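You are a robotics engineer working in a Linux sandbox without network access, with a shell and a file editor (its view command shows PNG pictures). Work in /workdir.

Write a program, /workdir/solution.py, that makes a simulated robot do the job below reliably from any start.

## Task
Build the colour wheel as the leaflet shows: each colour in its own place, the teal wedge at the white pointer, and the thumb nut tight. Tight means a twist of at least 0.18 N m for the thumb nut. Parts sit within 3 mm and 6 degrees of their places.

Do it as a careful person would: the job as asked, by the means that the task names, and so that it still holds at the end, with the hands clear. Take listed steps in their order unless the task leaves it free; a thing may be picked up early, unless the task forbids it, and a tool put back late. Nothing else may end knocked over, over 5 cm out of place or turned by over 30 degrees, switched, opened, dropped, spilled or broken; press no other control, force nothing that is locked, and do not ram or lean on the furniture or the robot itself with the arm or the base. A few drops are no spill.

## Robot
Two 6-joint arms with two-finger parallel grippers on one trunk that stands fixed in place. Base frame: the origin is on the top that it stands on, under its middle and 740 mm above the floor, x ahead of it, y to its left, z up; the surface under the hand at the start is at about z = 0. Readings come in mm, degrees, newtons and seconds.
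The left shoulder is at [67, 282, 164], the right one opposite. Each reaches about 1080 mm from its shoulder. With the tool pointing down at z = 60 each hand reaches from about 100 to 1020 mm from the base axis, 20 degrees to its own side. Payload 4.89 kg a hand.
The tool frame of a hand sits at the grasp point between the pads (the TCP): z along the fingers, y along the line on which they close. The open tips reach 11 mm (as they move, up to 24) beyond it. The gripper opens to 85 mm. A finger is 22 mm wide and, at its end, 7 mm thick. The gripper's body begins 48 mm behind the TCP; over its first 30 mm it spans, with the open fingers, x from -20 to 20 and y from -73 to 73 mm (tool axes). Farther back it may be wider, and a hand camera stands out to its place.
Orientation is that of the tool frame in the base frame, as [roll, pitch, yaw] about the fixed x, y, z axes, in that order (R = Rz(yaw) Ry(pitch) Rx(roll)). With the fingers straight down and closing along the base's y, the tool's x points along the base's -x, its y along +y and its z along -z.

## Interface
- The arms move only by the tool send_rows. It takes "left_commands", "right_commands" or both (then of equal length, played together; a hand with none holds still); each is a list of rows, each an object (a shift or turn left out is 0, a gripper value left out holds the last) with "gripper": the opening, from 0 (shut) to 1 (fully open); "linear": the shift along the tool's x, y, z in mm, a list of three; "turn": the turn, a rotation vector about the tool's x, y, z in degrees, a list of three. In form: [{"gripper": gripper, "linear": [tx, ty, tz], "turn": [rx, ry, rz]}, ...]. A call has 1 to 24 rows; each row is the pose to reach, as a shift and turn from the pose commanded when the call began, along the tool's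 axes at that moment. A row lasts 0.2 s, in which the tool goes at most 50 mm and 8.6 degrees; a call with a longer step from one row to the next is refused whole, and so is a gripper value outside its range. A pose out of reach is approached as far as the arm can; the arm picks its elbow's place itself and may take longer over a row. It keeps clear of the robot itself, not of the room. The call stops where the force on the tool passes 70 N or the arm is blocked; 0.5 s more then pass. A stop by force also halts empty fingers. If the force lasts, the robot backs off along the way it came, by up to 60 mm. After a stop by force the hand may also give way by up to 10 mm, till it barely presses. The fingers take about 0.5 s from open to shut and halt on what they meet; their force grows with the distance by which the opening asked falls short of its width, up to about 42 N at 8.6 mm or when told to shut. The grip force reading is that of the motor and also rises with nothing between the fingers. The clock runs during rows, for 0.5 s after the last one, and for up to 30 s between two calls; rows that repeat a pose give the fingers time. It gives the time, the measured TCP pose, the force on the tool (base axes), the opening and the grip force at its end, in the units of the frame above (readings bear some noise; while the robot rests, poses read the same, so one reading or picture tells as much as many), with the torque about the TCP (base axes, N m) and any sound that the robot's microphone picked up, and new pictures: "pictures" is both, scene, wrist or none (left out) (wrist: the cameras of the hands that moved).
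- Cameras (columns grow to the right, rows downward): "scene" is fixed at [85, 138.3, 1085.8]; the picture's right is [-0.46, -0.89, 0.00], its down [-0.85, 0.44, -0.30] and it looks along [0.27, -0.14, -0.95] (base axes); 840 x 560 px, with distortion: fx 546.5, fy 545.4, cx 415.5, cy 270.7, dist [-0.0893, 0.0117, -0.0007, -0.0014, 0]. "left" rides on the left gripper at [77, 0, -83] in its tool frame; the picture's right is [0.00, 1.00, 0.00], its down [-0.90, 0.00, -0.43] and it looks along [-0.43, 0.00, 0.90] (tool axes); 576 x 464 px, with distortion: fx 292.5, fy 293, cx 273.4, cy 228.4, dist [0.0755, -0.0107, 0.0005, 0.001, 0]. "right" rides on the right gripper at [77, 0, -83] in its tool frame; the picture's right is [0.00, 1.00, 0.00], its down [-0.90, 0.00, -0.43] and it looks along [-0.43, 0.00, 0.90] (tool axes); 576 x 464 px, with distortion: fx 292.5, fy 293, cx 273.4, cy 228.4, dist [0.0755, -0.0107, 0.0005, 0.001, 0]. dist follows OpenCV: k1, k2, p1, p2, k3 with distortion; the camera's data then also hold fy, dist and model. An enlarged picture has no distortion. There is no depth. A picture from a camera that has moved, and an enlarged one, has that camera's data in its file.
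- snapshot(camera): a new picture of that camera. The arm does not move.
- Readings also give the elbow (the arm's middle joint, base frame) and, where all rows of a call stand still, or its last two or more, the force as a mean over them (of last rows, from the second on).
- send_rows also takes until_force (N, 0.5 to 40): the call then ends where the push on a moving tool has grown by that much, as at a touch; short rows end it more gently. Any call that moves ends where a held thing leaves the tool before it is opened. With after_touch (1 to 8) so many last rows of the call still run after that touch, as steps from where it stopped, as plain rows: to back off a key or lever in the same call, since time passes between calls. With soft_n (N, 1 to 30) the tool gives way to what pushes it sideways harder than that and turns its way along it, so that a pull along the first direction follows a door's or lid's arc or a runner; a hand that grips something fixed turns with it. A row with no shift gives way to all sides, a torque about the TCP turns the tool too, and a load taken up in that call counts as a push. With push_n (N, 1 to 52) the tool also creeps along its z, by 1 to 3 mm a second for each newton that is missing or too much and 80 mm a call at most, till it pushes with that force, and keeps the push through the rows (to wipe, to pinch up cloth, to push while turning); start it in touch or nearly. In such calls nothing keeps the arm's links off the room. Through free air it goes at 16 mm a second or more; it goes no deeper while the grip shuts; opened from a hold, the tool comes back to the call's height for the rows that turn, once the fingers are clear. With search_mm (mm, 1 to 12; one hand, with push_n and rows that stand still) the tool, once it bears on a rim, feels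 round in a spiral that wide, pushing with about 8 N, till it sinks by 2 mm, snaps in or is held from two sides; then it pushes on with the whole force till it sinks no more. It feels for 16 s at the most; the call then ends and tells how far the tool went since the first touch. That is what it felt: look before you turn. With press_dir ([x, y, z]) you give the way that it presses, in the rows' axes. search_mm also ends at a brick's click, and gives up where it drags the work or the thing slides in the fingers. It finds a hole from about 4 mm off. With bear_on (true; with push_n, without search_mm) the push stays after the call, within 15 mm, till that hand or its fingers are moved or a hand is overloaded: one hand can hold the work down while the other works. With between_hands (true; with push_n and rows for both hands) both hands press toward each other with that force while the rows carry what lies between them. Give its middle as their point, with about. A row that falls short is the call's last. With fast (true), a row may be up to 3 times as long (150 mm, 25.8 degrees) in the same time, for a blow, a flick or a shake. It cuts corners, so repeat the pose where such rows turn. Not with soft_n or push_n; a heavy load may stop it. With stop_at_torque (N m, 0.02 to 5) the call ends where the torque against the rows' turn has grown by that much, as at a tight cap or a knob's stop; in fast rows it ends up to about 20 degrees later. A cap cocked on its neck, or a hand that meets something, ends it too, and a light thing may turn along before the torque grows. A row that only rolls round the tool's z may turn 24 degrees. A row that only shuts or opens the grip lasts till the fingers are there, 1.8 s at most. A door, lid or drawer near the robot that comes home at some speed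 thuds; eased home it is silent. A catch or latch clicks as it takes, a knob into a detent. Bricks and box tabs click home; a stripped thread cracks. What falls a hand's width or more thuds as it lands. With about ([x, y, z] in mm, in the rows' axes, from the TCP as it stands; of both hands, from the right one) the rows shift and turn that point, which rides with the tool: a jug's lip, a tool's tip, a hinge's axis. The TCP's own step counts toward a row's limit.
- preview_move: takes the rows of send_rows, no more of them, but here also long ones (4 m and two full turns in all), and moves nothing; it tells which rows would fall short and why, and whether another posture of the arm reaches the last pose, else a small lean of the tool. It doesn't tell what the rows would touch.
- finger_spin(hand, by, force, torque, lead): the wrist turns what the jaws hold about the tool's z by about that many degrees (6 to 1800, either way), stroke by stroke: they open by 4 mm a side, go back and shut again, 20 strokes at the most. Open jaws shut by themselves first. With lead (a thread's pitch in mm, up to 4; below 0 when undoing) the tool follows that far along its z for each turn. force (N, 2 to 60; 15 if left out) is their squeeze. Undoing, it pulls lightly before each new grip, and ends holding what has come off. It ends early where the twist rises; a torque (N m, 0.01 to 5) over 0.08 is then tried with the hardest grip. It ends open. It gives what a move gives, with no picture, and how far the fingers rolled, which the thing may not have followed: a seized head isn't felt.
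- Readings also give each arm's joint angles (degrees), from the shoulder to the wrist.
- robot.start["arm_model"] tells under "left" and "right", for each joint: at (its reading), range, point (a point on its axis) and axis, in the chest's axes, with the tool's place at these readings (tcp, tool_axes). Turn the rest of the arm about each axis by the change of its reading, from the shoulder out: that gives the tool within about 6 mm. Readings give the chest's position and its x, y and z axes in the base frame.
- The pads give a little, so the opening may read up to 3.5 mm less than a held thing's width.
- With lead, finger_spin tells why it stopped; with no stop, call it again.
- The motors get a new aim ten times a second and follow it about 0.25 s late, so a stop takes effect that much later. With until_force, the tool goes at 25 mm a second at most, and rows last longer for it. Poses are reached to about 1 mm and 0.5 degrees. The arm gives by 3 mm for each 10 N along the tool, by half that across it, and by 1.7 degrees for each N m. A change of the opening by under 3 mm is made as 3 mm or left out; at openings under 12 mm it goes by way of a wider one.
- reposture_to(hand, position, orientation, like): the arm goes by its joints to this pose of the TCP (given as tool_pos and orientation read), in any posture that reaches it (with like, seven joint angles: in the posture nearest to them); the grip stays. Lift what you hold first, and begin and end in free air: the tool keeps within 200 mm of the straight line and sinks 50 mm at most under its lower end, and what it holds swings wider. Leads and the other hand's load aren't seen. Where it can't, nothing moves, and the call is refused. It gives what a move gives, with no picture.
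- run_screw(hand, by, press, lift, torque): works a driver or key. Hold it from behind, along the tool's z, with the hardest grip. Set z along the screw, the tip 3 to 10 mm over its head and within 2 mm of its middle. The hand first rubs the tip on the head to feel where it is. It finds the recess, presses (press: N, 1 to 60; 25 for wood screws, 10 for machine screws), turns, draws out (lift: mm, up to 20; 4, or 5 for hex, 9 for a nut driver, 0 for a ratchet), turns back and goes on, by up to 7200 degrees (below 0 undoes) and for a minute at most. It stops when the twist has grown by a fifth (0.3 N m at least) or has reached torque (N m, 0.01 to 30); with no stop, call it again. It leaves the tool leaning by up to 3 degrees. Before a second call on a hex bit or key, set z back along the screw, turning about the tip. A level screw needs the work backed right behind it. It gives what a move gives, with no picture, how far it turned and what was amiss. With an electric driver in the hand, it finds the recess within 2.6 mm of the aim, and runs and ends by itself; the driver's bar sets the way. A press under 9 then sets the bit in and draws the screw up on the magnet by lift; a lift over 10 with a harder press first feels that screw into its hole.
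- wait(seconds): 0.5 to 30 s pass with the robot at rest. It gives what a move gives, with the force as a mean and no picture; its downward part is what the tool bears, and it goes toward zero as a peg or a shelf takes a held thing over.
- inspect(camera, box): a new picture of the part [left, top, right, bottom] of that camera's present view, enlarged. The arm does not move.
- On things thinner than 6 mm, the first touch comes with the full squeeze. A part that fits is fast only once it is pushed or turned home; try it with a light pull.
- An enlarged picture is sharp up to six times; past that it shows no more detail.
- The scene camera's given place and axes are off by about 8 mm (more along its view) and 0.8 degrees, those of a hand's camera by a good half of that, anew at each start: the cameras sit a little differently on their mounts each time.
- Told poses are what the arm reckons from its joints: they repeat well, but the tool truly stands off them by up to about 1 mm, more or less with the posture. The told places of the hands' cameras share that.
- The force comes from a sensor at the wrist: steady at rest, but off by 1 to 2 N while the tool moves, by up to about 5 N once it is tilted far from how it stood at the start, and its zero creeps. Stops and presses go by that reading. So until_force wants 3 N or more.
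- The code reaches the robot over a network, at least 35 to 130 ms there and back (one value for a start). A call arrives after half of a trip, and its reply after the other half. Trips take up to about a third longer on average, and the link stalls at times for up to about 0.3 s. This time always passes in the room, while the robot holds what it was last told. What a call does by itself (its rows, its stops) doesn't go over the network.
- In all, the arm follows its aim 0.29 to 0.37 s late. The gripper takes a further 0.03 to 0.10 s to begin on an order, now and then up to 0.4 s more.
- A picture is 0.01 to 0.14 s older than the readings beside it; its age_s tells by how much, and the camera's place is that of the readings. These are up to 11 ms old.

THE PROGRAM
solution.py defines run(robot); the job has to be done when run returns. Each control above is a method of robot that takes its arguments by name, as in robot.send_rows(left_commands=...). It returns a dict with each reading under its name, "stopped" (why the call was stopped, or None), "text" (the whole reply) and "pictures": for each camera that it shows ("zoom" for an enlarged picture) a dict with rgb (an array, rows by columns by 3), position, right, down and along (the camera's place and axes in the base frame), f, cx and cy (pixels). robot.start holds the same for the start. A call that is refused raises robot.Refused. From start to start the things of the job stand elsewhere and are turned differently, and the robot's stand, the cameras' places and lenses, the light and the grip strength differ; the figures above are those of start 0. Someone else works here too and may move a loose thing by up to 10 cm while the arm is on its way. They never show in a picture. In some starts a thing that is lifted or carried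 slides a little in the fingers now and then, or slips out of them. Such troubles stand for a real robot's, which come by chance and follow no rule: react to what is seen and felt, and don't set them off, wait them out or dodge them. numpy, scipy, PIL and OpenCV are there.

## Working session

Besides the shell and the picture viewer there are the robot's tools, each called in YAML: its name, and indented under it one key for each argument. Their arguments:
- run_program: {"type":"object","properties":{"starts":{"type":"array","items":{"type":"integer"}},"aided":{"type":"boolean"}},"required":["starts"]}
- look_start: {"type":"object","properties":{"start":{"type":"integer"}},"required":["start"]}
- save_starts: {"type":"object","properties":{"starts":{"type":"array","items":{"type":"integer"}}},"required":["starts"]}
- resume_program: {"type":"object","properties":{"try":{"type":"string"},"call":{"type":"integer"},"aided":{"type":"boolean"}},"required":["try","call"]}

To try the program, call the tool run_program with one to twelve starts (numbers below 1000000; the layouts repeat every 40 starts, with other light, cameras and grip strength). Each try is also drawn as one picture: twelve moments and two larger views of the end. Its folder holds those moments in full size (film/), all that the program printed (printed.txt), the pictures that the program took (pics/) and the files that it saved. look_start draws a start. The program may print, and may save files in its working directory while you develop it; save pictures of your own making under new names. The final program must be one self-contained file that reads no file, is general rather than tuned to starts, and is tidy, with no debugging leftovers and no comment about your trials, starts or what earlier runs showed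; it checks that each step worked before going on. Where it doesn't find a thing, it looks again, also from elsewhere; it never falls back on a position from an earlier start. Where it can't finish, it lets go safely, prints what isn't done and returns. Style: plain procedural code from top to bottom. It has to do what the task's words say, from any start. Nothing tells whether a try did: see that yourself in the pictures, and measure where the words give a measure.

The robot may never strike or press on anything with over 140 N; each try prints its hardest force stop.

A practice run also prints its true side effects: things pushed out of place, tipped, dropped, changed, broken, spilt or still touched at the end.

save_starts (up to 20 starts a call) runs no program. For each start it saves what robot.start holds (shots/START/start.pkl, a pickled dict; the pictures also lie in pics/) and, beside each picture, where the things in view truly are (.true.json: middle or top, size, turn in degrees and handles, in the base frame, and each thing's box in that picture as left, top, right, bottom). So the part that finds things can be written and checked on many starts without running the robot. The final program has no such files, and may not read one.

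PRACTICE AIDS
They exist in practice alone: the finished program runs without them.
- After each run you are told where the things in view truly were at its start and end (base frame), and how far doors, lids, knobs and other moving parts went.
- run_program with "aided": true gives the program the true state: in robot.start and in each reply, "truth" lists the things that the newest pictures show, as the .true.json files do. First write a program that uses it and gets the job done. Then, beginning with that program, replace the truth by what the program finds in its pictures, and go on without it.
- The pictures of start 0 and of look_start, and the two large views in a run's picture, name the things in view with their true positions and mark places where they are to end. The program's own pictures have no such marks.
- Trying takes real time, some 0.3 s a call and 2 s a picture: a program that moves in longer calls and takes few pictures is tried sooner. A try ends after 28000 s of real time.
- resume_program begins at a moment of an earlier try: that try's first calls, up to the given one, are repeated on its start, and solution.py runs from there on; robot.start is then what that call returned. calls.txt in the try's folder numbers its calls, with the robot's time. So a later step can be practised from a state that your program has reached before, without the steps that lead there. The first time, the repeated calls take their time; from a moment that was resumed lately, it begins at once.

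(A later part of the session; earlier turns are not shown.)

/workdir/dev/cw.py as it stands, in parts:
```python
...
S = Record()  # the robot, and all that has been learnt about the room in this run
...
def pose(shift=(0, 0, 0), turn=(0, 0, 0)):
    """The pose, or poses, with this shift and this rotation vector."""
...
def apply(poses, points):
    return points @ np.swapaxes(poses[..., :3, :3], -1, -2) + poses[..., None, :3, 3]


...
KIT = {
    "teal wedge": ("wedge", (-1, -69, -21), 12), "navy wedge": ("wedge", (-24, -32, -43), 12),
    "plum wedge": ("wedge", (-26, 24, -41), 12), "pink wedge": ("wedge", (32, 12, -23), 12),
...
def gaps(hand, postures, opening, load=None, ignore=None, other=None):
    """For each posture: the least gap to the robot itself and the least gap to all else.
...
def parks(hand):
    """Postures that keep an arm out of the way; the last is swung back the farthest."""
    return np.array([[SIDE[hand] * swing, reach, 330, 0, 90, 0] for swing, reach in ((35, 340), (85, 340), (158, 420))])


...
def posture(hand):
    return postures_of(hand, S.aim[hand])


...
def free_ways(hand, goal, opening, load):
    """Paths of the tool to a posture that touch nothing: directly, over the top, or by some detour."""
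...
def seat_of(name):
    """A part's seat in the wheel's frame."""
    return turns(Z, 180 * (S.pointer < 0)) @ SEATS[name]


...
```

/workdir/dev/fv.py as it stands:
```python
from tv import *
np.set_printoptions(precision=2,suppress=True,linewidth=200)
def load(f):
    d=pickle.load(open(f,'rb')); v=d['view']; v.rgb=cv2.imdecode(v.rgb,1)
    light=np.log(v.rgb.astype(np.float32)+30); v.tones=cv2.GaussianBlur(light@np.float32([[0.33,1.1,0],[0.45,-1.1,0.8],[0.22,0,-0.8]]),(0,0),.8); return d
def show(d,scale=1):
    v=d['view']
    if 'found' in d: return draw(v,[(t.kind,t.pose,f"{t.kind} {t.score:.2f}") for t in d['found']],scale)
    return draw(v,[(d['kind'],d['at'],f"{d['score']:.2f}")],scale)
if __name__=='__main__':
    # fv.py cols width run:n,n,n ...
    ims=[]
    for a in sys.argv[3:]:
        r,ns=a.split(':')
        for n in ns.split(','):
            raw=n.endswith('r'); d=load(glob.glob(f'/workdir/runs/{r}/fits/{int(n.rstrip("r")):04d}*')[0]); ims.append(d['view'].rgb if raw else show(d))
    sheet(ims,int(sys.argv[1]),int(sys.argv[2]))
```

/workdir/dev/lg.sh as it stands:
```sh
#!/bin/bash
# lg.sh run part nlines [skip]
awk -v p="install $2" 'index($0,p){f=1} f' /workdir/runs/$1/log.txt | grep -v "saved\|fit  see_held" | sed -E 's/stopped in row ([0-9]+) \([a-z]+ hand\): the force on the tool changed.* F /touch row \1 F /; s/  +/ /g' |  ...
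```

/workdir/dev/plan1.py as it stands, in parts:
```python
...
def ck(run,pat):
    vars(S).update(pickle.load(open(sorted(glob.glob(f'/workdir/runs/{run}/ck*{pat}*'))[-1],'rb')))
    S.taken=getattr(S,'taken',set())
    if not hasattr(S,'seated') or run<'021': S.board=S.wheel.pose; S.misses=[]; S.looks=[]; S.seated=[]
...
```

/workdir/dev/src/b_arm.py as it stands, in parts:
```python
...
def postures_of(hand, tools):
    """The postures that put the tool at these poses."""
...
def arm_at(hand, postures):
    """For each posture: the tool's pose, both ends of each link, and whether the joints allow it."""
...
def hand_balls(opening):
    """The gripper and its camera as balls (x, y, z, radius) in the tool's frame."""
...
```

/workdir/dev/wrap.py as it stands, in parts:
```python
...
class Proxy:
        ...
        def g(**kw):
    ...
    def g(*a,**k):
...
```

View /workdir/dev/a.png

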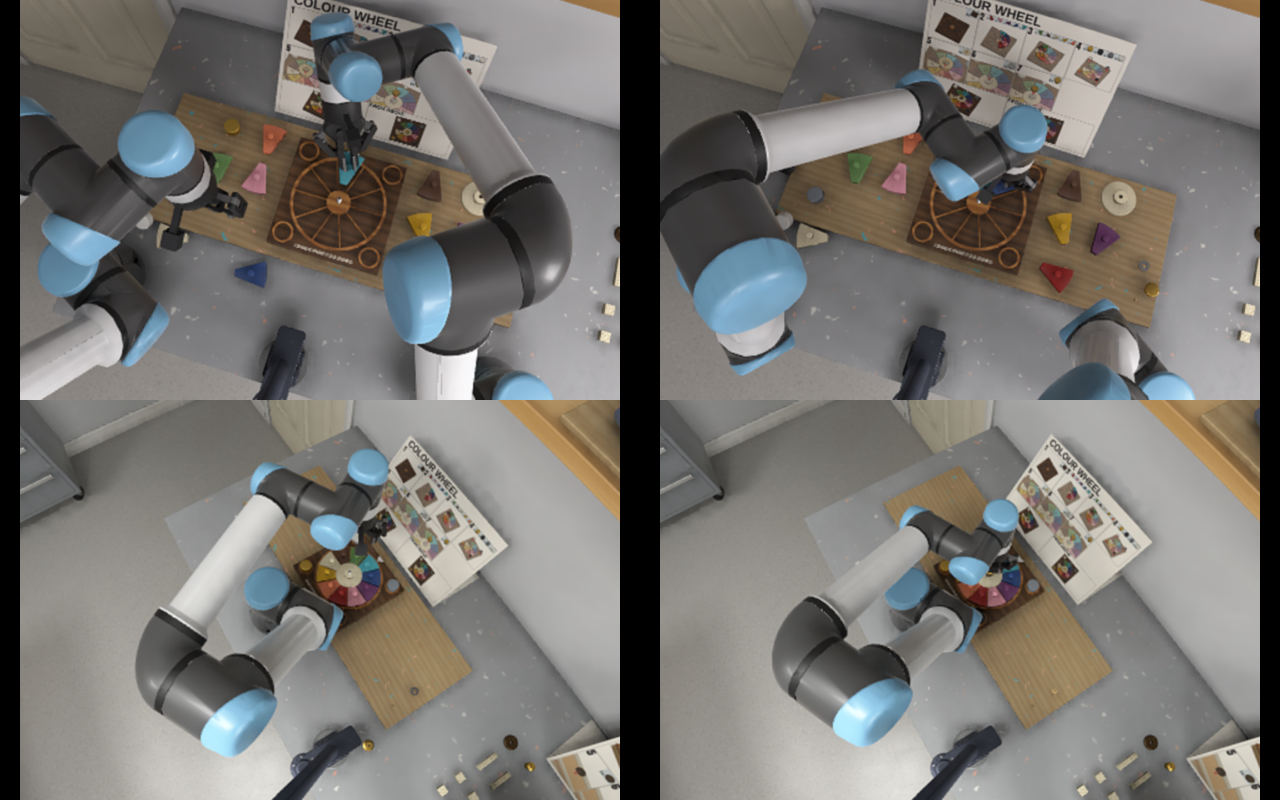

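```bash
cd /workdir/dev; export OMP_NUM_THREADS=1 OPENBLAS_NUM_THREADS=1; cat > t3.py <<'E'
from plan1 import *
def leaf(points):
    x,y,z=np.moveaxis(apply(inv(S.board),points),-1,0); return 0.587*z-0.81*(x-165),y
def rep(hand,U,tag):
    tools,links,_=arm_at(hand,U[None]); out=[]
    for k in range(3,9):
        p=np.linspace(links[k][0][0],links[k][1][0],7); g,y=leaf(p); out.append(f"L{k} {(g-LINK_RADII[k]).min():.0f}(y{y[g.argmin()]:.0f})")
    b=hand_balls(40); g,y=leaf(apply(tools[0],b[:,:3])); print(tag,U.round(),*out,'hand',(g-b[:,3]).min().round())
ck('024_start129','put_in_teal'); t=S.things['teal wedge']
rep('right',postures_of('right',S.wheel.pose@seat_of('teal wedge')@inv(t.held)),'129 teal')
for f in sorted(glob.glob('/workdir/runs/024_start133/fits/*')):
    d=pickle.load(open(f,'rb'))
    if 680<d['call']<835:
        ck('024_start133','install_thumb'); v=d['view']; U=postures_of(v.hand,v.tool)
        if min((leaf(arm_at(v.hand,U[None])[1][4:9].reshape(-1,3))[0]))<150: rep(v.hand,U,f"{d['call']} {f.split('/')[-1][:-4]} {v.hand}")
E
python3 t3.py; python3 - <<'E'
import pickle,numpy as np
np.set_printoptions(precision=1,suppress=True)
s=pickle.load(open('/workdir/shots/0/start.pkl','rb')); print(s['arm_model']['left'] if 'arm_model' in s else s.keys())
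E
```

```text
129 teal [ 33. 537.  78.  38.  88.   3.] L3 453(y-247) L4 122(y-70) L5 111(y-87) L6 87(y79) L7 82(y34) L8 34(y5) hand 60.0
790 0162_take left [ -6. 376.  81.  46.  62. -24.] L3 476(y-13) L4 102(y-24) L5 98(y-4) L6 12(y-157) L7 8(y-149) L8 -6(y-216) hand 17.0
{'at': [-2.79, -4.5, 0.0, 97.74, 93.23, 90.0, -2.8], 'range': [[-170.0, 170.0], [-95.0, 112.0], [0.0, 0.0], [2.0, 164.0], [-66.0, 273.0], [-170.0, 170.0], [-175.0, 175.0]], 'point': [[60.0, 420.0, 0.0], [66.7, 282.2, 0.0], [66.7, 282.2, 0.0], [27.0, 411.4, 423.7], [417.9, 430.4, 401.6], [424.1, 303.6, 401.6], [524.0, 308.4, 301.6]], 'axis': [[0.0, 0.0, -1.0], [-0.0487, 0.9988, 0.0], [0.0, 0.0, 0.0], [-0.0487, 0.9988, 0.0], [0.0487, -0.9988, 0.0], [0.9988, 0.0487, -0.0001], [0.0001, 0.0, 1.0]], 'slides': [False, False, False, False, False, False, False], 'tcp': [523.9, 308.4, 159.5], 'tool_axes': [[-1.0, 0.0001, 0.0001], [0.0001, 1.0, 0.0], [-0.0001, 0.0, -1.0]]}
```

```bash
cd /workdir/dev; export OMP_NUM_THREADS=1 OPENBLAS_NUM_THREADS=1; W=170 ./lg.sh 024_start129 navy 12; cat > t4.py <<'E'
from t3 import *
import cw
ck('024_start129','install_navy')
for f in sorted(glob.glob('/workdir/runs/024_start129/fits/*')):
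    d=pickle.load(open(f,'rb'))
    if 90<d['call']<140: v=d['view']; rep(v.hand,postures_of(v.hand,v.tool),f"{d['call']} {f.split('/')[-1][:-4]} {v.hand}")
print('aims',posture('left').round(),posture('right').round())
S.now={'left_grip_width':85,'right_grip_width':25}
for park in parks('right'):
    legs=next(free_ways('right',park,25,None)); U=postures_of('right',np.vstack(legs)); print(len(legs),gaps('right',U,25)[1].round())
    k=gaps('right',U,25)[1].argmin(); rep('right',U[k],'worst')
E
python3 t4.py | tail -22; sed -n 109,125p ../runs/024_start129/calls.txt | tr '\n' ';'
```

```text
 109 149.9 install navy wedge
 109 149.9 spot navy wedge [155.4 127.2 15.5] 210 170 0.15
 113 153.6 = detect [wedge[155.1 127.4 15.5]t0 s0.77 c[-33. -35. -47.]] 
 113 153.6 = spot True cpu1.1
 113 153.6 = plan_grasp plan(left cost 15 rest None w15 lean 0 U[-46. 280. 41. 0. 90. 14.]) 
 113 153.6 take navy wedge plan(left cost 15 rest None w15 lean 0 U[-46. 280. 41. 0. 90. 14.
 117 158.4 fit 18 take wedge s0.78 d [ 0.15 -0.2 -0.26] r [0.1 0. 0.1]
 121 164.2 = take True 
 123 166.5 put_in left navy wedge
 132 179.3 fit 19 see_held wedge s0.74 d [-1.63 0.43 0.25] r [-0.9 0.2 -0.3]
 134 180.7 fit 20 see_wheel wheel s0.88 d [-0.93 0.73 0.54] r [ 0.1 -0. 0.2]
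 137 184.0 fit 21 see_held wedge s0.73 d [-0.11 0.04 0.19] r [-0.1 -0.1 -0. ]
129 teal [ 33. 537.  78.  38.  88.   3.] L3 453(y-247) L4 122(y-70) L5 111(y-87) L6 87(y79) L7 82(y34) L8 34(y5) hand 60.0
790 0162_take left [ -6. 376.  81.  46.  62. -24.] L3 476(y-13) L4 102(y-24) L5 98(y-4) L6 12(y-157) L7 8(y-149) L8 -6(y-216) hand 17.0
92 0011_see_held right [ 34. 537. 122.  38.  88.   3.] L3 470(y-255) L4 148(y-70) L5 137(y-86) L6 114(y80) L7 109(y34) L8 60(y4) hand 86.0
94 0012_see_wheel right [ 34. 537. 122.  38.  88.   3.] L3 470(y-255) L4 148(y-70) L5 137(y-86) L6 114(y80) L7 109(y34) L8 60(y4) hand 86.0
97 0013_see_held right [ 33. 540.  90.  52.  87.   2.] L3 396(y-223) L4 71(y-42) L5 61(y-59) L6 37(y98) L7 33(y106) L8 20(y42) hand 43.0
99 0014_see_wheel right [ 33. 540.  90.  52.  87.   2.] L3 396(y-223) L4 71(y-42) L5 61(y-59) L6 37(y98) L7 33(y106) L8 20(y42) hand 43.0
107 0015_see_wheel right [ 33. 595. 119.  52.  87.   2.] L3 345(y-204) L4 48(y-14) L5 37(y-31) L6 13(y126) L7 9(y134) L8 -3(y70) hand 20.0
109 0016_shows_seated right [ 33. 595. 119.  52.  87.   2.] L3 346(y-204) L4 48(y-14) L5 37(y-30) L6 13(y127) L7 9(y134) L8 -3(y70) hand 20.0
113 0017_spot left [-46. 271. 124.   0.  90. -17.] L3 754(y538) L4 458(y301) L5 444(y315) L6 475(y141) L7 389(y141) L8 288(y141) hand 342.0
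117 0018_take left [-47. 282. 110.   0.  90.  14.] L3 746(y520) L4 444(y293) L5 430(y306) L6 461(y133) L7 375(y133) L8 275(y133) hand 323.0
132 0019_see_held left [-40. 569. 120.   0.  90. -19.] L3 580(y323) L4 259(y123) L5 246(y138) L6 261(y-39) L7 175(y-39) L8 75(y-39) hand 131.0
134 0020_see_wheel left [-40. 569. 120.   0.  90. -19.] L3 580(y323) L4 259(y123) L5 246(y138) L6 261(y-39) L7 175(y-39) L8 75(y-39) hand 131.0
137 0021_see_held left [-40. 571.  91.   0.  90. -20.] L3 566(y311) L4 241(y119) L5 229(y135) L6 244(y-42) L7 158(y-41) L8 57(y-40) hand 113.0
139 0022_see_wheel left [-40. 571.  91.   0.  90. -20.] L3 566(y311) L4 241(y119) L5 229(y135) L6 244(y-42) L7 158(y-41) L8 57(y-40) hand 113.0
aims [-26. 248. 309.  -0.  90. -26.] [ 33. 595. 118.  52.  87.   2.]
2 [  8.  25.  38.  50.  64.  79.  94. 104. 114. 108. 105. 104. 102. 101. 101. 101. 101. 102. 104. 105. 108. 110. 113. 117. 120. 119. 113.]
worst [ 32. 582. 129.  49.  87.  -5.] L3 375(y-221) L4 69(y-38) L5 59(y-56) L6 31(y104) L7 28(y111) L8 9(y52) hand 34.0
2 [-1.  2.  3.  6. 11. 17. 26. 35. 47. 38. 34. 36. 42. 51. 59. 68. 80. 83. 56. 51. 50. 49. 49. 48. 48. 47. 47. 46.]
worst [ 30. 583. 144.  50.  88.   2.] L3 371(y-226) L4 69(y-49) L5 58(y-66) L6 29(y94) L7 25(y101) L8 7(y41) hand 30.0
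109 150.1 s inspect;110 150.6 s preview_move;111 152.5 s send_rows;112 153.6 s wait;113 153.8 s inspect;114 155.5 s preview_move;115 157.3 s send_rows;116 158.4 s wait;117 158.6 s inspect;118 158.8 s preview_move;119 159.7 s send_rows;120 162.8 s send_rows;121 164.2 s send_rows;122 164.3 s preview_move;123 166.5 s send_rows;124 166.9 s preview_move;125 169.6 s send_rows;Traceback (most recent call last):
  File "/workdir/dev/t4.py", line 10, in <module>
    legs=next(free_ways('right',park,25,None)); U=postures_of('right',np.vstack(legs)); print(len(legs),gaps('right',U,25)[1].round())
StopIteration
```

```bash
cd /workdir; ls; ls dev; wc -l dev/src/*.py; cat solution.py
```

```text
dev
pics
runs
shots
solution.py
start0
__pycache__
a.png
an1.py
build.py
col0.py
col1.py
col2.py
cs.py
cw.py
cw_old.py
dd.py
dd2.py
dd2_0.pkl
dd2_1.pkl
dd3.py
det.pkl
ed.py
fv.py
ga.py
gb.py
gc.py
gd.py
gd2.py
gd3.py
guard.py
guardB.pkl
kin0.py
leaf.py
lg.sh
lib0.py
log.txt
m0.png
m1.png
m2.png
m3.png
meas.py
meas2.py
mo.py
mont.py
mv.py
n1.py
n2.py
par0.pkl
par1.pkl
par2.pkl
pl.py
pl2.py
pl3.py
plan1.py
sol_dev.py
src
src_v1
src_v2
t1.py
t2.py
t3.py
t4.pkl
t4.py
tr.py
tv.py
wrap.py
  189 dev/src/a_kit.py
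  256 dev/src/b_arm.py
   82 dev/src/c_pictures.py
  292 dev/src/d_fit.py
  177 dev/src/e_search.py
  260 dev/src/f_handling.py
  104 dev/src/g_job.py
 1360 total
import os,sys
os.environ.setdefault('OMP_NUM_THREADS','1'); os.environ.setdefault('OPENBLAS_NUM_THREADS','1')
sys.path.insert(0,'/workdir/dev')
import wrap
def run(robot): wrap.main(robot)
```

```bash
cd /workdir/dev; cat src/a_kit.py src/b_arm.py
```

```text
"""Builds the colour wheel: ten wedges, four discs, the hub plate, the washer and the thumb nut.

Every thing is found by fitting the edges of its known shape to a picture. Lengths are in mm and
angles in degrees; a pose is a 4x4 matrix, in the robot's base frame unless said otherwise.
"""
from itertools import islice
from types import SimpleNamespace as Record

import cv2
import numpy as np
from numpy.linalg import inv, norm
from scipy.fft import fft2, ifft2
from scipy.optimize import least_squares, linear_sum_assignment
from scipy.spatial.transform import Rotation

S = Record()  # the robot, and all that has been learnt about the room in this run
X, Y, Z = np.eye(3)


# ---------------------------------------------------------------- geometry

def pose(shift=(0, 0, 0), turn=(0, 0, 0)):
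    """The pose, or poses, with this shift and this rotation vector."""
    shift, turn = np.broadcast_arrays(np.asarray(shift, float), np.asarray(turn, float))
    result = np.tile(np.eye(4), shift.shape[:-1] + (1, 1))
    matrices = Rotation.from_rotvec(np.radians(turn.reshape(-1, 3))).as_matrix()
    result[..., :3, :3] = matrices.reshape(shift.shape + (3,))
    result[..., :3, 3] = shift
    return result


def turns(axis, angles):
    return pose(turn=np.multiply.outer(angles, axis))


def up(height):
    return pose(np.multiply.outer(height, Z))


def turn_of(poses):
    return np.degrees(Rotation.from_matrix(poses[..., :3, :3]).as_rotvec())


def tilt_of(poses):
    return np.degrees(np.arccos(np.clip(poses[..., 2, 2], -1, 1)))


def apply(poses, points):
    return points @ np.swapaxes(poses[..., :3, :3], -1, -2) + poses[..., None, :3, 3]


def dot(a, b):
    return np.einsum("...i,...i", a, b)


def unit(vectors):
    return vectors / np.maximum(norm(vectors, axis=-1, keepdims=True), 1e-9)


def spoke(angles):
    """Level unit vectors at these angles from the x axis."""
    angles = np.radians(angles)
    return np.multiply.outer(np.cos(angles), X) + np.multiply.outer(np.sin(angles), Y)


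def segment_distance(points, a, b):
    along = np.clip(dot(points - a, b - a) / dot(b - a, b - a), 0, 1)
    return norm(points - a - along[..., None] * (b - a), axis=-1)


# ---------------------------------------------------------------- the kit's shapes

def edge_rows(points, wall, cap, rounding=0.0, crease=1.0):
    """Edge samples: point, the normals of its two faces, rounding, and its weight as a crease."""
    ones = np.ones((len(points), 1))
    return np.hstack([points, wall * ones, cap * ones, rounding * ones, crease * ones])


def prism(corners, low, high, round_top=0.0, round_foot=0.0, crease=0.3):
    """A convex upright prism: its bounding planes, its edge samples and its corners."""
    following = np.roll(corners, -1, axis=0)
    middles, walls = (corners + following) / 2, unit(np.cross(following - corners, Z))
    planes = np.vstack([np.c_[walls, dot(walls, middles)], [0, 0, 1, high], [0, 0, -1, -low]])
    edges = [edge_rows(middles + high * Z, walls, Z, round_top, crease)]
    if round_foot is not None:
        edges.append(edge_rows(middles + low * Z, walls, -Z, round_foot, crease))
    before = np.roll(walls, 1, axis=0)
    bent = dot(before, walls) < 0.9999
    for height in np.arange(low + 3, high - round_top - 1, 2.5):
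        edges.append(edge_rows(corners[bent] + height * Z, walls[bent], before[bent], crease=0))
    return Record(planes=planes, edges=np.vstack(edges),
                  corners=np.vstack([corners + low * Z, corners + high * Z]))


def cylinder(radius, low, high, *rest):
    count = int(np.clip(2.5 * radius, 28, 60))
    corners = radius / np.cos(np.pi / count) * spoke(np.arange(count) * 360 / count)
    return prism(corners, low, high, *rest)


def block(x0, x1, y0, y1, low, high):
    return prism(np.array([[x0, y0, 0], [x1, y0, 0], [x1, y1, 0], [x0, y1, 0]], float), low, high)


def ring(radius, height, angles, outward=1, cap=Z, centre=(0, 0, 0), crease=1.0):
    """Edge samples of a flat face's round border: its outline, or a hole with outward -1."""
    return edge_rows(centre + radius * spoke(angles) + height * Z, outward * spoke(angles), cap, 0, crease)


def shape(prisms, *more_edges, **facts):
    corners = np.vstack([piece.corners for piece in prisms])
    middle = (corners.min(0) + corners.max(0)) / 2
    return Record(solids=[piece.planes for piece in prisms], corners=corners, middle=middle,
                  radius=norm(corners - middle, axis=1).max(),
                  edges=np.vstack([piece.edges for piece in prisms] + list(more_edges)), **facts)


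def wedge_outline():
    """Seen from above: the knob is at the origin and the wide end lies along x."""
    arc = 97.0 * spoke(np.linspace(-17.15, 17.15, 13)) - 65.0 * X
    left, right = np.array([-37.0, 7.63, 0]), np.array([-37.0, -7.63, 0])
    return np.vstack([arc[:-1], np.linspace(arc[-1], left, 15)[:-1],
                      np.linspace(left, right, 5)[:-1], np.linspace(right, arc[0], 15)[:-1]])


def wheel_shape():
    """The wheel's base, with the origin on the table under the stud and x toward the pointer."""
    result = shape([block(-125, 125, -125, 125, 12, 36), cylinder(105, 36, 43.5), cylinder(26, 43, 50), cylinder(4, 50, 84)]
                   + [block(x - 19, x + 19, y - 19, y + 19, 36, 43.5) for x, y in CORNERS])
    edges = [ring(26, 49.6, np.arange(0, 360, 10)),
             ring(98.4, 43.5, np.add.outer(36 * np.arange(10), np.linspace(-12, 12, 7)).ravel(), -1)]
    for angle in 18 + 36 * np.arange(10):
        for side in spoke([angle - 90, angle + 90]):
            points = np.outer(np.linspace(38, 90, 7), spoke(angle)) + 1.25 * side + 43.3 * Z
            edges.append(edge_rows(points, side, Z))
    for radius, step, centre in [(104.95, 3, 0 * Z)] + [(22.53, 12, (x, y, 0)) for x, y in CORNERS]:
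        edges.append(ring(radius, 43.5, np.arange(0, 360, step), centre=centre, crease=0.2))
        edges.append(ring(radius, 36, np.arange(0, 360, step), cap=-Z, centre=centre))
    for side, (x, y) in zip(spoke([0, 90, 180, 270]), CORNERS):
        points = np.outer(np.linspace(-115, 115, 36), np.cross(Z, side)) + 125.3 * side + 37.3 * Z
        edges.append(edge_rows(points, side, Z, 4.3, 0))
        edges.append(ring(18.2, 43.5, np.arange(0, 360, 15), -1, centre=(x, y, 0)))
    result.edges = np.vstack(edges)
    return result


# The parts in the leaflet's order: kind, tones beside the wooden board (see colour_of) in
# hundredths, and how much the lightness varies with light and sheen.
KIT = {
    "teal wedge": ("wedge", (-1, -69, -21), 12), "navy wedge": ("wedge", (-24, -32, -43), 12),
    "plum wedge": ("wedge", (-26, 24, -41), 12), "pink wedge": ("wedge", (32, 12, -23), 12),
    "red wedge": ("wedge", (-28, 63, -15), 12), "coral wedge": ("wedge", (17, 28, 0), 12),
    "mustard wedge": ("wedge", (12, 0, 39), 12), "cream wedge": ("wedge", (32, -9, -8), 12),
    "brown wedge": ("wedge", (-32, 9, -8), 12), "sage wedge": ("wedge", (-1, -36, 11), 12),
    "white disc": ("disc", (40, -13, -17), 14), "grey disc": ("disc", (-6, -17, -20), 14),
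    "black disc": ("disc", (-63, -13, -19), 14), "gold disc": ("disc", (4, 4, 31), 14),
    "hub plate": ("hub", (31, -13, -10), 14), "washer": ("washer", (10, -13, -17), 30),
    "thumb nut": ("nut", (-35, 8, 27), 30),
}
# Their seats, with x toward the pointer: the wedges go clockwise from it, the discs into the corner rings.
CORNERS = [(96, 96), (96, -96), (-96, -96), (-96, 96)]
SEATS = dict(zip(KIT, [turns(Z, -36 * k) @ pose((66, 0, 36)) for k in range(10)]
                 + [pose((x, y, 36)) for x, y in CORNERS] + [pose(height * Z) for height in (50, 68, 72)]))

# A grip is (the end of the part that the hand comes from, width, how deep the pads may go).
HOLE = np.arange(0, 360, 20)
SHAPES = {
    "wedge": shape([prism(wedge_outline(), 0, 14, 1.1, 0.8), cylinder(7.5, 14, 31, 2.1, None, 0.6)],
                   grips=[(1, 15, 16.5)]),
    "disc": shape([cylinder(18, 0, 22, 2.4, 0.4)], grips=[(1, 36, 10), (-1, 36, 13)]),
    "hub": shape([cylinder(40, 0, 4.7, 1.0), cylinder(15, 4.7, 18, 1.0, None)], ring(4.5, 18, HOLE, -1),
                 grips=[(1, 30, 7)]),
    "washer": shape([cylinder(12, 0, 4, 0, None, 1)], ring(4.5, 4, HOLE, -1),
                    grips=[(1, 24, -3.5), (1, 24, 0.9)]),
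    "nut": shape([cylinder(14.64, 16.2, 26.9, 1.0, 0.3), cylinder(8.9, 0, 16.2, 0, 0)],
                 ring(4, 0, HOLE, -1, -Z), grips=[(1, 30, 15), (-1, 18, 14)]),
    "wheel": wheel_shape(),
}
BOARD_TOP, STAND_TOP = 12.0, 20.0  # the washer waits on a small stand
BOARD = block(-150, 160, -425, 425, 0, BOARD_TOP).planes  # about the place where the wheel is first found


def depth_outside(planes, points):
    """About how far the points lie outside a convex solid; below zero inside it."""
    return (points @ planes[:, :3].T - planes[:, 3]).max(-1)


def middle_of(thing):
    return apply(thing.pose, SHAPES[thing.kind].middle)[0]


# ---------------------------------------------------------------- the arms and what they may hit
# A posture is (swing of the arm, reach, height of the TCP, pitch, splay and roll of the wrist).

SIDE = {"left": 1.0, "right": -1.0}
OTHER = {"left": "right", "right": "left"}
LINK_RADII = np.array([62, 65, 50, 55, 38, 40, 40, 40, 85, 87])
DOWN = turns(Y, 180)


def postures_of(hand, tools):
    """The postures that put the tool at these poses."""
    side, x, z = SIDE[hand], tools[..., :3, 0], tools[..., :3, 2]
    tcp = tools[..., :3, 3] - (60, 420 * side, 0)
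    wrist = tcp - 242 * z
    offset = np.arcsin(np.minimum(134 / norm(wrist[..., :2], axis=-1), 1))
    swing = np.degrees(np.arctan2(wrist[..., 1], wrist[..., 0]) + side * offset)
    out, inward = spoke(swing), spoke(swing - 90 * side)
    pitch = np.arctan2(-dot(z, out), -z[..., 2])
    back = np.sin(pitch)[..., None] * Z - np.cos(pitch)[..., None] * out
    angles = np.degrees([pitch, np.arccos(np.clip(dot(z, inward), -1, 1)),
                         np.arctan2(dot(x, np.cross(z, back)), dot(x, back))])
    return np.stack([swing, dot(tcp, out), tcp[..., 2], *angles], -1)


def arm_at(hand, postures):
    """For each posture: the tool's pose, both ends of each link, and whether the joints allow it."""
    side, swing = SIDE[hand], postures[:, 0]
    pitch, splay, roll = np.radians(postures[:, 3:].T)[..., None]
    out, inward = spoke(swing), spoke(swing - 90 * side)
    back = np.sin(pitch) * Z - np.cos(pitch) * out
    z = np.cos(splay) * inward - np.sin(splay) * (np.sin(pitch) * out + np.cos(pitch) * Z)
    x = np.cos(roll) * back + np.sin(roll) * np.cross(z, back)
    foot = np.array([60, 420 * side, 164]) + 0 * out
    tcp = foot + postures[:, 1:2] * out + (134 + 242 * np.cos(splay)) * inward + (postures[:, 2:3] - 164) * Z
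    tools = pose(tcp)
    tools[:, :3, :3] = np.stack([x, np.cross(z, x), z], -1)
    wrist3 = tcp - 242 * z
    wrist2 = wrist3 + 100 * back
    ahead, above = dot(wrist2 - foot, out), wrist2[:, 2] - 164
    bend = np.arccos(np.clip((ahead ** 2 + above ** 2 - 425 ** 2 - 392 ** 2) / (2 * 425 * 392), -1, 1))
    lift = np.arctan2(ahead, above) - np.arctan2(392 * np.sin(bend), 425 + 392 * np.cos(bend))
    elbow = foot + 425 * (np.sin(lift)[:, None] * out + np.cos(lift)[:, None] * Z)
    links = np.array([(foot - 130 * Z, foot + 12 * Z), (foot + 38 * inward, foot + 158 * inward),
                      (foot + 138 * inward, elbow + 138 * inward), (elbow + 27 * inward, elbow + 147 * inward),
                      (elbow + 7 * inward, wrist2 - 127 * inward), (wrist2 - 147 * inward, wrist2),
                      (wrist2 + 20 * back, wrist3), (wrist3 - 20 * z, tcp - 95 * z), (tcp - 95 * z, tcp),
                      (foot - 131 * Z, foot - 129 * Z)])
    joints = np.c_[swing, np.degrees(np.c_[lift, bend, lift + bend - pitch[:, 0]]), postures[:, 4:],
                   dot(wrist3 - foot, out)]
    allowed = (joints > (-166, -88, 22, -58, 25, -170, 70)) & (joints < (166, 105, 159, 265, 155, 170, 1000))
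    return tools, links, allowed.all(1)


def tip_of(opening):
    """How far the fingertips reach beyond the TCP at this opening."""
    return 24.3 - 57 + np.sqrt(57 ** 2 - (opening / 2 - 5.2) ** 2)


def hand_balls(opening):
    """The gripper and its camera as balls (x, y, z, radius) in the tool's frame."""
    half, tip = opening / 2, tip_of(opening)
    finger = [(x, half + y, tip, 0) for x in (-11, -5.5, 0, 5.5, 11) for y in (0, 7)]
    finger += [(x, half + 4, tip - z, 4) for x in (-7, 7) for z in (6, 13, 20, 28)]
    finger += [(0, half + 9, tip - 38, 14), (0, half + 20, tip - 52, 14), (0, 38 + half / 2, -45, 18),
               (0, 56, -72, 20), (0, 16, -72, 27)]
    finger = np.array(finger)
    return np.vstack([finger, finger * (1, -1, 1, 1), (83, 0, -93, 24), (55, 0, -105, 22), (-40, 0, -96, 26)])


def room_gap(points):
    """Distance to table, board, leaflet and wall, the shelf above, and the things beside the board."""
    if S.board is None:
        return points[..., 2] - 200
    local = apply(inv(S.board), points)
    x, y, z = np.moveaxis(local, -1, 0)
    beside = np.maximum(z - 260, (z + 2 * (500 + np.minimum(y, 60 - y))) / 2.24)
    return np.min([z, depth_outside(BOARD, local), 355 - x, 0.587 * z - 0.81 * (x - 165),
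                   745 - z - 0.6 * np.maximum(x - 150, 0), beside], axis=0)


def gaps(hand, postures, opening, load=None, ignore=None, other=None):
    """For each posture: the least gap to the robot itself and the least gap to all else.

    load holds the points of a carried part in the tool's frame; other is the other arm's posture.
    """
    tools, links, allowed = arm_at(hand, postures)
    balls = hand_balls(opening)
    if load is not None:
        balls = np.vstack([balls, np.c_[load, np.zeros(len(load))]])
    share = np.linspace(0, 1, 7)[:, None]
    points = np.hstack([a[:, None] + share * (b - a)[:, None] for a, b in links[2:8]]
                       + [apply(tools, balls[:, :3])])
    radii = np.r_[np.repeat(LINK_RADII[2:8], 7), balls[:, 3]]

    def gap_to(a, b, radius, first=0):
        return (segment_distance(points[:, first:], a, b) - radii[first:]).min(1) - radius

    other_links = arm_at(OTHER[hand], (posture(OTHER[hand]) if other is None else other)[None])[1]
    own = [gap_to(*links[k][:, :, None], LINK_RADII[k], first)
           for k, first in ((0, 21), (1, 21), (2, 21), (4, 42), (9, 21))]
    own += [gap_to(*other_links[k], radius + 8 * (1 < k < 9)) for k, radius in enumerate(LINK_RADII)]
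    own += [gap_to(0 * Z, 60 * Z, 45), gap_to(95 * Z - 100 * X, 95 * Z + 50 * X, 22),
            gap_to(83 * Z, 1090 * Z - 245 * X, 25)]
    points, radii = points[:, 7:], radii[7:]  # the upper arm never comes near the room
    rest = room_gap(points) - radii
    for thing in S.things.values():
        if thing is not ignore:
            near = norm(points - middle_of(thing), axis=-1) - radii < SHAPES[thing.kind].radius + 20
            local = apply(inv(thing.pose), points[near])
            outside = np.min([depth_outside(planes, local) for planes in SHAPES[thing.kind].solids], axis=0)
            rest[near] = np.minimum(rest[near], outside - np.broadcast_to(radii, near.shape)[near])
    return np.where(allowed, np.min(own, axis=0), -100), rest.min(1)


def parks(hand):
    """Postures that keep an arm out of the way; the last is swung back the farthest."""
    return np.array([[SIDE[hand] * swing, reach, 330, 0, 90, 0] for swing, reach in ((35, 340), (85, 340), (158, 420))])


def effort(hand, postures, opening, before, least=0.6, ignore=None):
    """How unhandy each posture is, coming from before; infinite where something is in the way."""
    own, rest = gaps(hand, postures, opening, ignore=ignore, other=parks(OTHER[hand])[-1])
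    way = (np.abs(postures - before) * (0.05, 0.01, 0.01, 0.03, 0.03, 0.03)).sum(-1)
    cost = way + np.maximum(45 - own, 0) ** 2 / 25 + np.maximum(postures[:, 1] - 450, 0) ** 2 / 4000
    return np.where((own > 10) & (rest > least), cost + 3 * np.maximum(2 - rest, 0), np.inf)


def sameness(hand, postures, tried):
    """A cost for postures that are much like those already tried, given as (hand, posture)."""
    return sum(40 * np.exp(-(((postures - old) / (8, 50, 30, 20, 20, 45)) ** 2).sum(-1))
               for who, old in tried if who == hand)


# ---------------------------------------------------------------- moving

def tool(hand):
    """The tool's pose as last read."""
    turn = Rotation.from_euler("xyz", S.now[hand + "_orientation"], degrees=True).as_rotvec()
    return pose(S.now[hand + "_tool_pos"], np.degrees(turn))


def posture(hand):
    return postures_of(hand, S.aim[hand])


def width(hand):
    return float(S.now[hand + "_grip_width"])


def settle():
    S.now = S.robot.wait(seconds=0.5)


def rows_for(hand, path):
    """The rows that lead through these poses; a turn goes on past half a circle without a jump."""
    rows, turn = [], 0 * Z
    for step in inv(S.aim[hand]) @ path:
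        ways = turn_of(step) - np.outer((0, 360), unit(turn_of(step)))
        turn = ways[norm(ways - turn, axis=1).argmin()]
        rows.append({"linear": step[:3, 3].tolist(), "turn": turn.tolist()})
    return rows


def send(hand, path, opening=None, **options):
    """Moves the tool through these poses, one row each. Tells whether it got to the last."""
    for first in range(0, len(path), 21):
        piece = path[first:first + 21]
        rows = rows_for(hand, piece)
        if opening is not None:
            rows[0]["gripper"] = float(np.clip(opening / 85, 0, 1))
        try:
            S.now = S.robot.send_rows(**{hand + "_commands": rows}, **options)
        except S.robot.Refused:
            return False
        S.aim[hand] = piece[-1]
        miss = inv(piece[-1]) @ tool(hand)
        if S.now["stopped"] or norm(miss[:3, 3]) > 6 or norm(turn_of(miss)) > 4:
            settle()
            S.aim[hand] = tool(hand)
            return False
    return True


def in_reach(hand, path):
    """Whether the robot itself finds that the tool can pass through these poses."""
    rows = rows_for(hand, path[np.linspace(len(path) - 1, 0, min(len(path), 24)).round().astype(int)[::-1]])
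    try:
        return "every row is in reach" in S.robot.preview_move(**{hand + "_commands": rows})["text"]
    except S.robot.Refused:
        return False


def line(start, goal, step):
    """Poses along the straight way from start to goal, at most step apart."""
    way = inv(start) @ goal
    count = int(max(norm(way[:3, 3]) / step, norm(turn_of(way)) / 7.5)) + 1
    share = np.arange(1, count + 1)[:, None] / count
    return start @ pose(share * way[:3, 3], share * turn_of(way))


def straight(hand, goal, step=30, opening=None, **options):
    return send(hand, line(S.aim[hand], goal, step), opening, **options)


def set_fingers(hand, opening):
    send(hand, np.array([S.aim[hand]] * 2), opening)


def sweep(hand, start, goal, step):
    """Postures from start to goal, so close together that the tool moves about step between them."""
    tools = arm_at(hand, np.linspace(start, goal, 21))[0]
    steps = inv(tools[:-1]) @ tools[1:]
    longest = max(norm(steps[:, :3, 3], axis=1).max(), 5.5 * norm(turn_of(steps), axis=1).max())
    return np.linspace(start, goal, int(20 * longest / step) + 2)


def free_ways(hand, goal, opening, load):
    """Paths of the tool to a posture that touch nothing: directly, over the top, or by some detour."""
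    start, dice = posture(hand), np.random.default_rng(0)
    thing, points = load or (None, None)
    own, rest = gaps(hand, np.array([start, goal]), opening, points, thing)
    need_own, need_rest = min(own.min() - 2, 30), min(rest.min() - 1, 10)
    routes = [[start, goal]]
    for rise in (20, 45, 90, 160, 260):
        top = min(start[2], goal[2]) + rise
        routes.append([start, *(np.r_[end[:2], max(end[2], top), end[3:]] for end in (start, goal)), goal])
    for _ in range(40):
        shift = dice.normal(size=6) * (25, 70, 0, 10, 10, 30) + (0, 50, dice.uniform(0, 150), 0, 0, 0)
        routes.append([start, (start + goal) / 2 + shift, goal])
        routes.append([start, start + shift, goal + shift, goal])
    for route in routes:
        legs = [(a, b) for a, b in zip(route, route[1:]) if norm(a - b) > 1e-6]
        own, rest = gaps(hand, np.vstack([goal] + [sweep(hand, *leg, 14) for leg in legs]), opening, points, thing)
        if own.min() > max(need_own, -20) and rest.min() > need_rest:
            yield [arm_at(hand, sweep(hand, *leg, 42))[0][1:] for leg in legs]


def travel(hand, goal, opening=None, load=None):
    """Takes the arm to a posture through free air. load is (a carried thing, its points in the tool's frame)."""
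    for legs in islice(free_ways(hand, goal, max(width(hand), opening or 0), load), 16):
        if not legs or in_reach(hand, np.vstack(legs)):
            return all(send(hand, leg, opening) for leg in legs)
    return False


def make_way(hand, postures):
    """Parks the other arm, if need be, so that this one can pass through the postures."""
    other, stops = OTHER[hand], [posture(hand), *postures]
    way = np.vstack([sweep(hand, a, b, 60) for a, b in zip(stops, stops[1:])])
    free = gaps(hand, way, 85, other=parks(other)[-1])[0]
    for k, park in enumerate([posture(other), *parks(other)]):
        if (gaps(hand, way, 85, other=park)[0] >= np.minimum(free, 70)).all():
            return k == 0 or travel(other, park)
    return False
```

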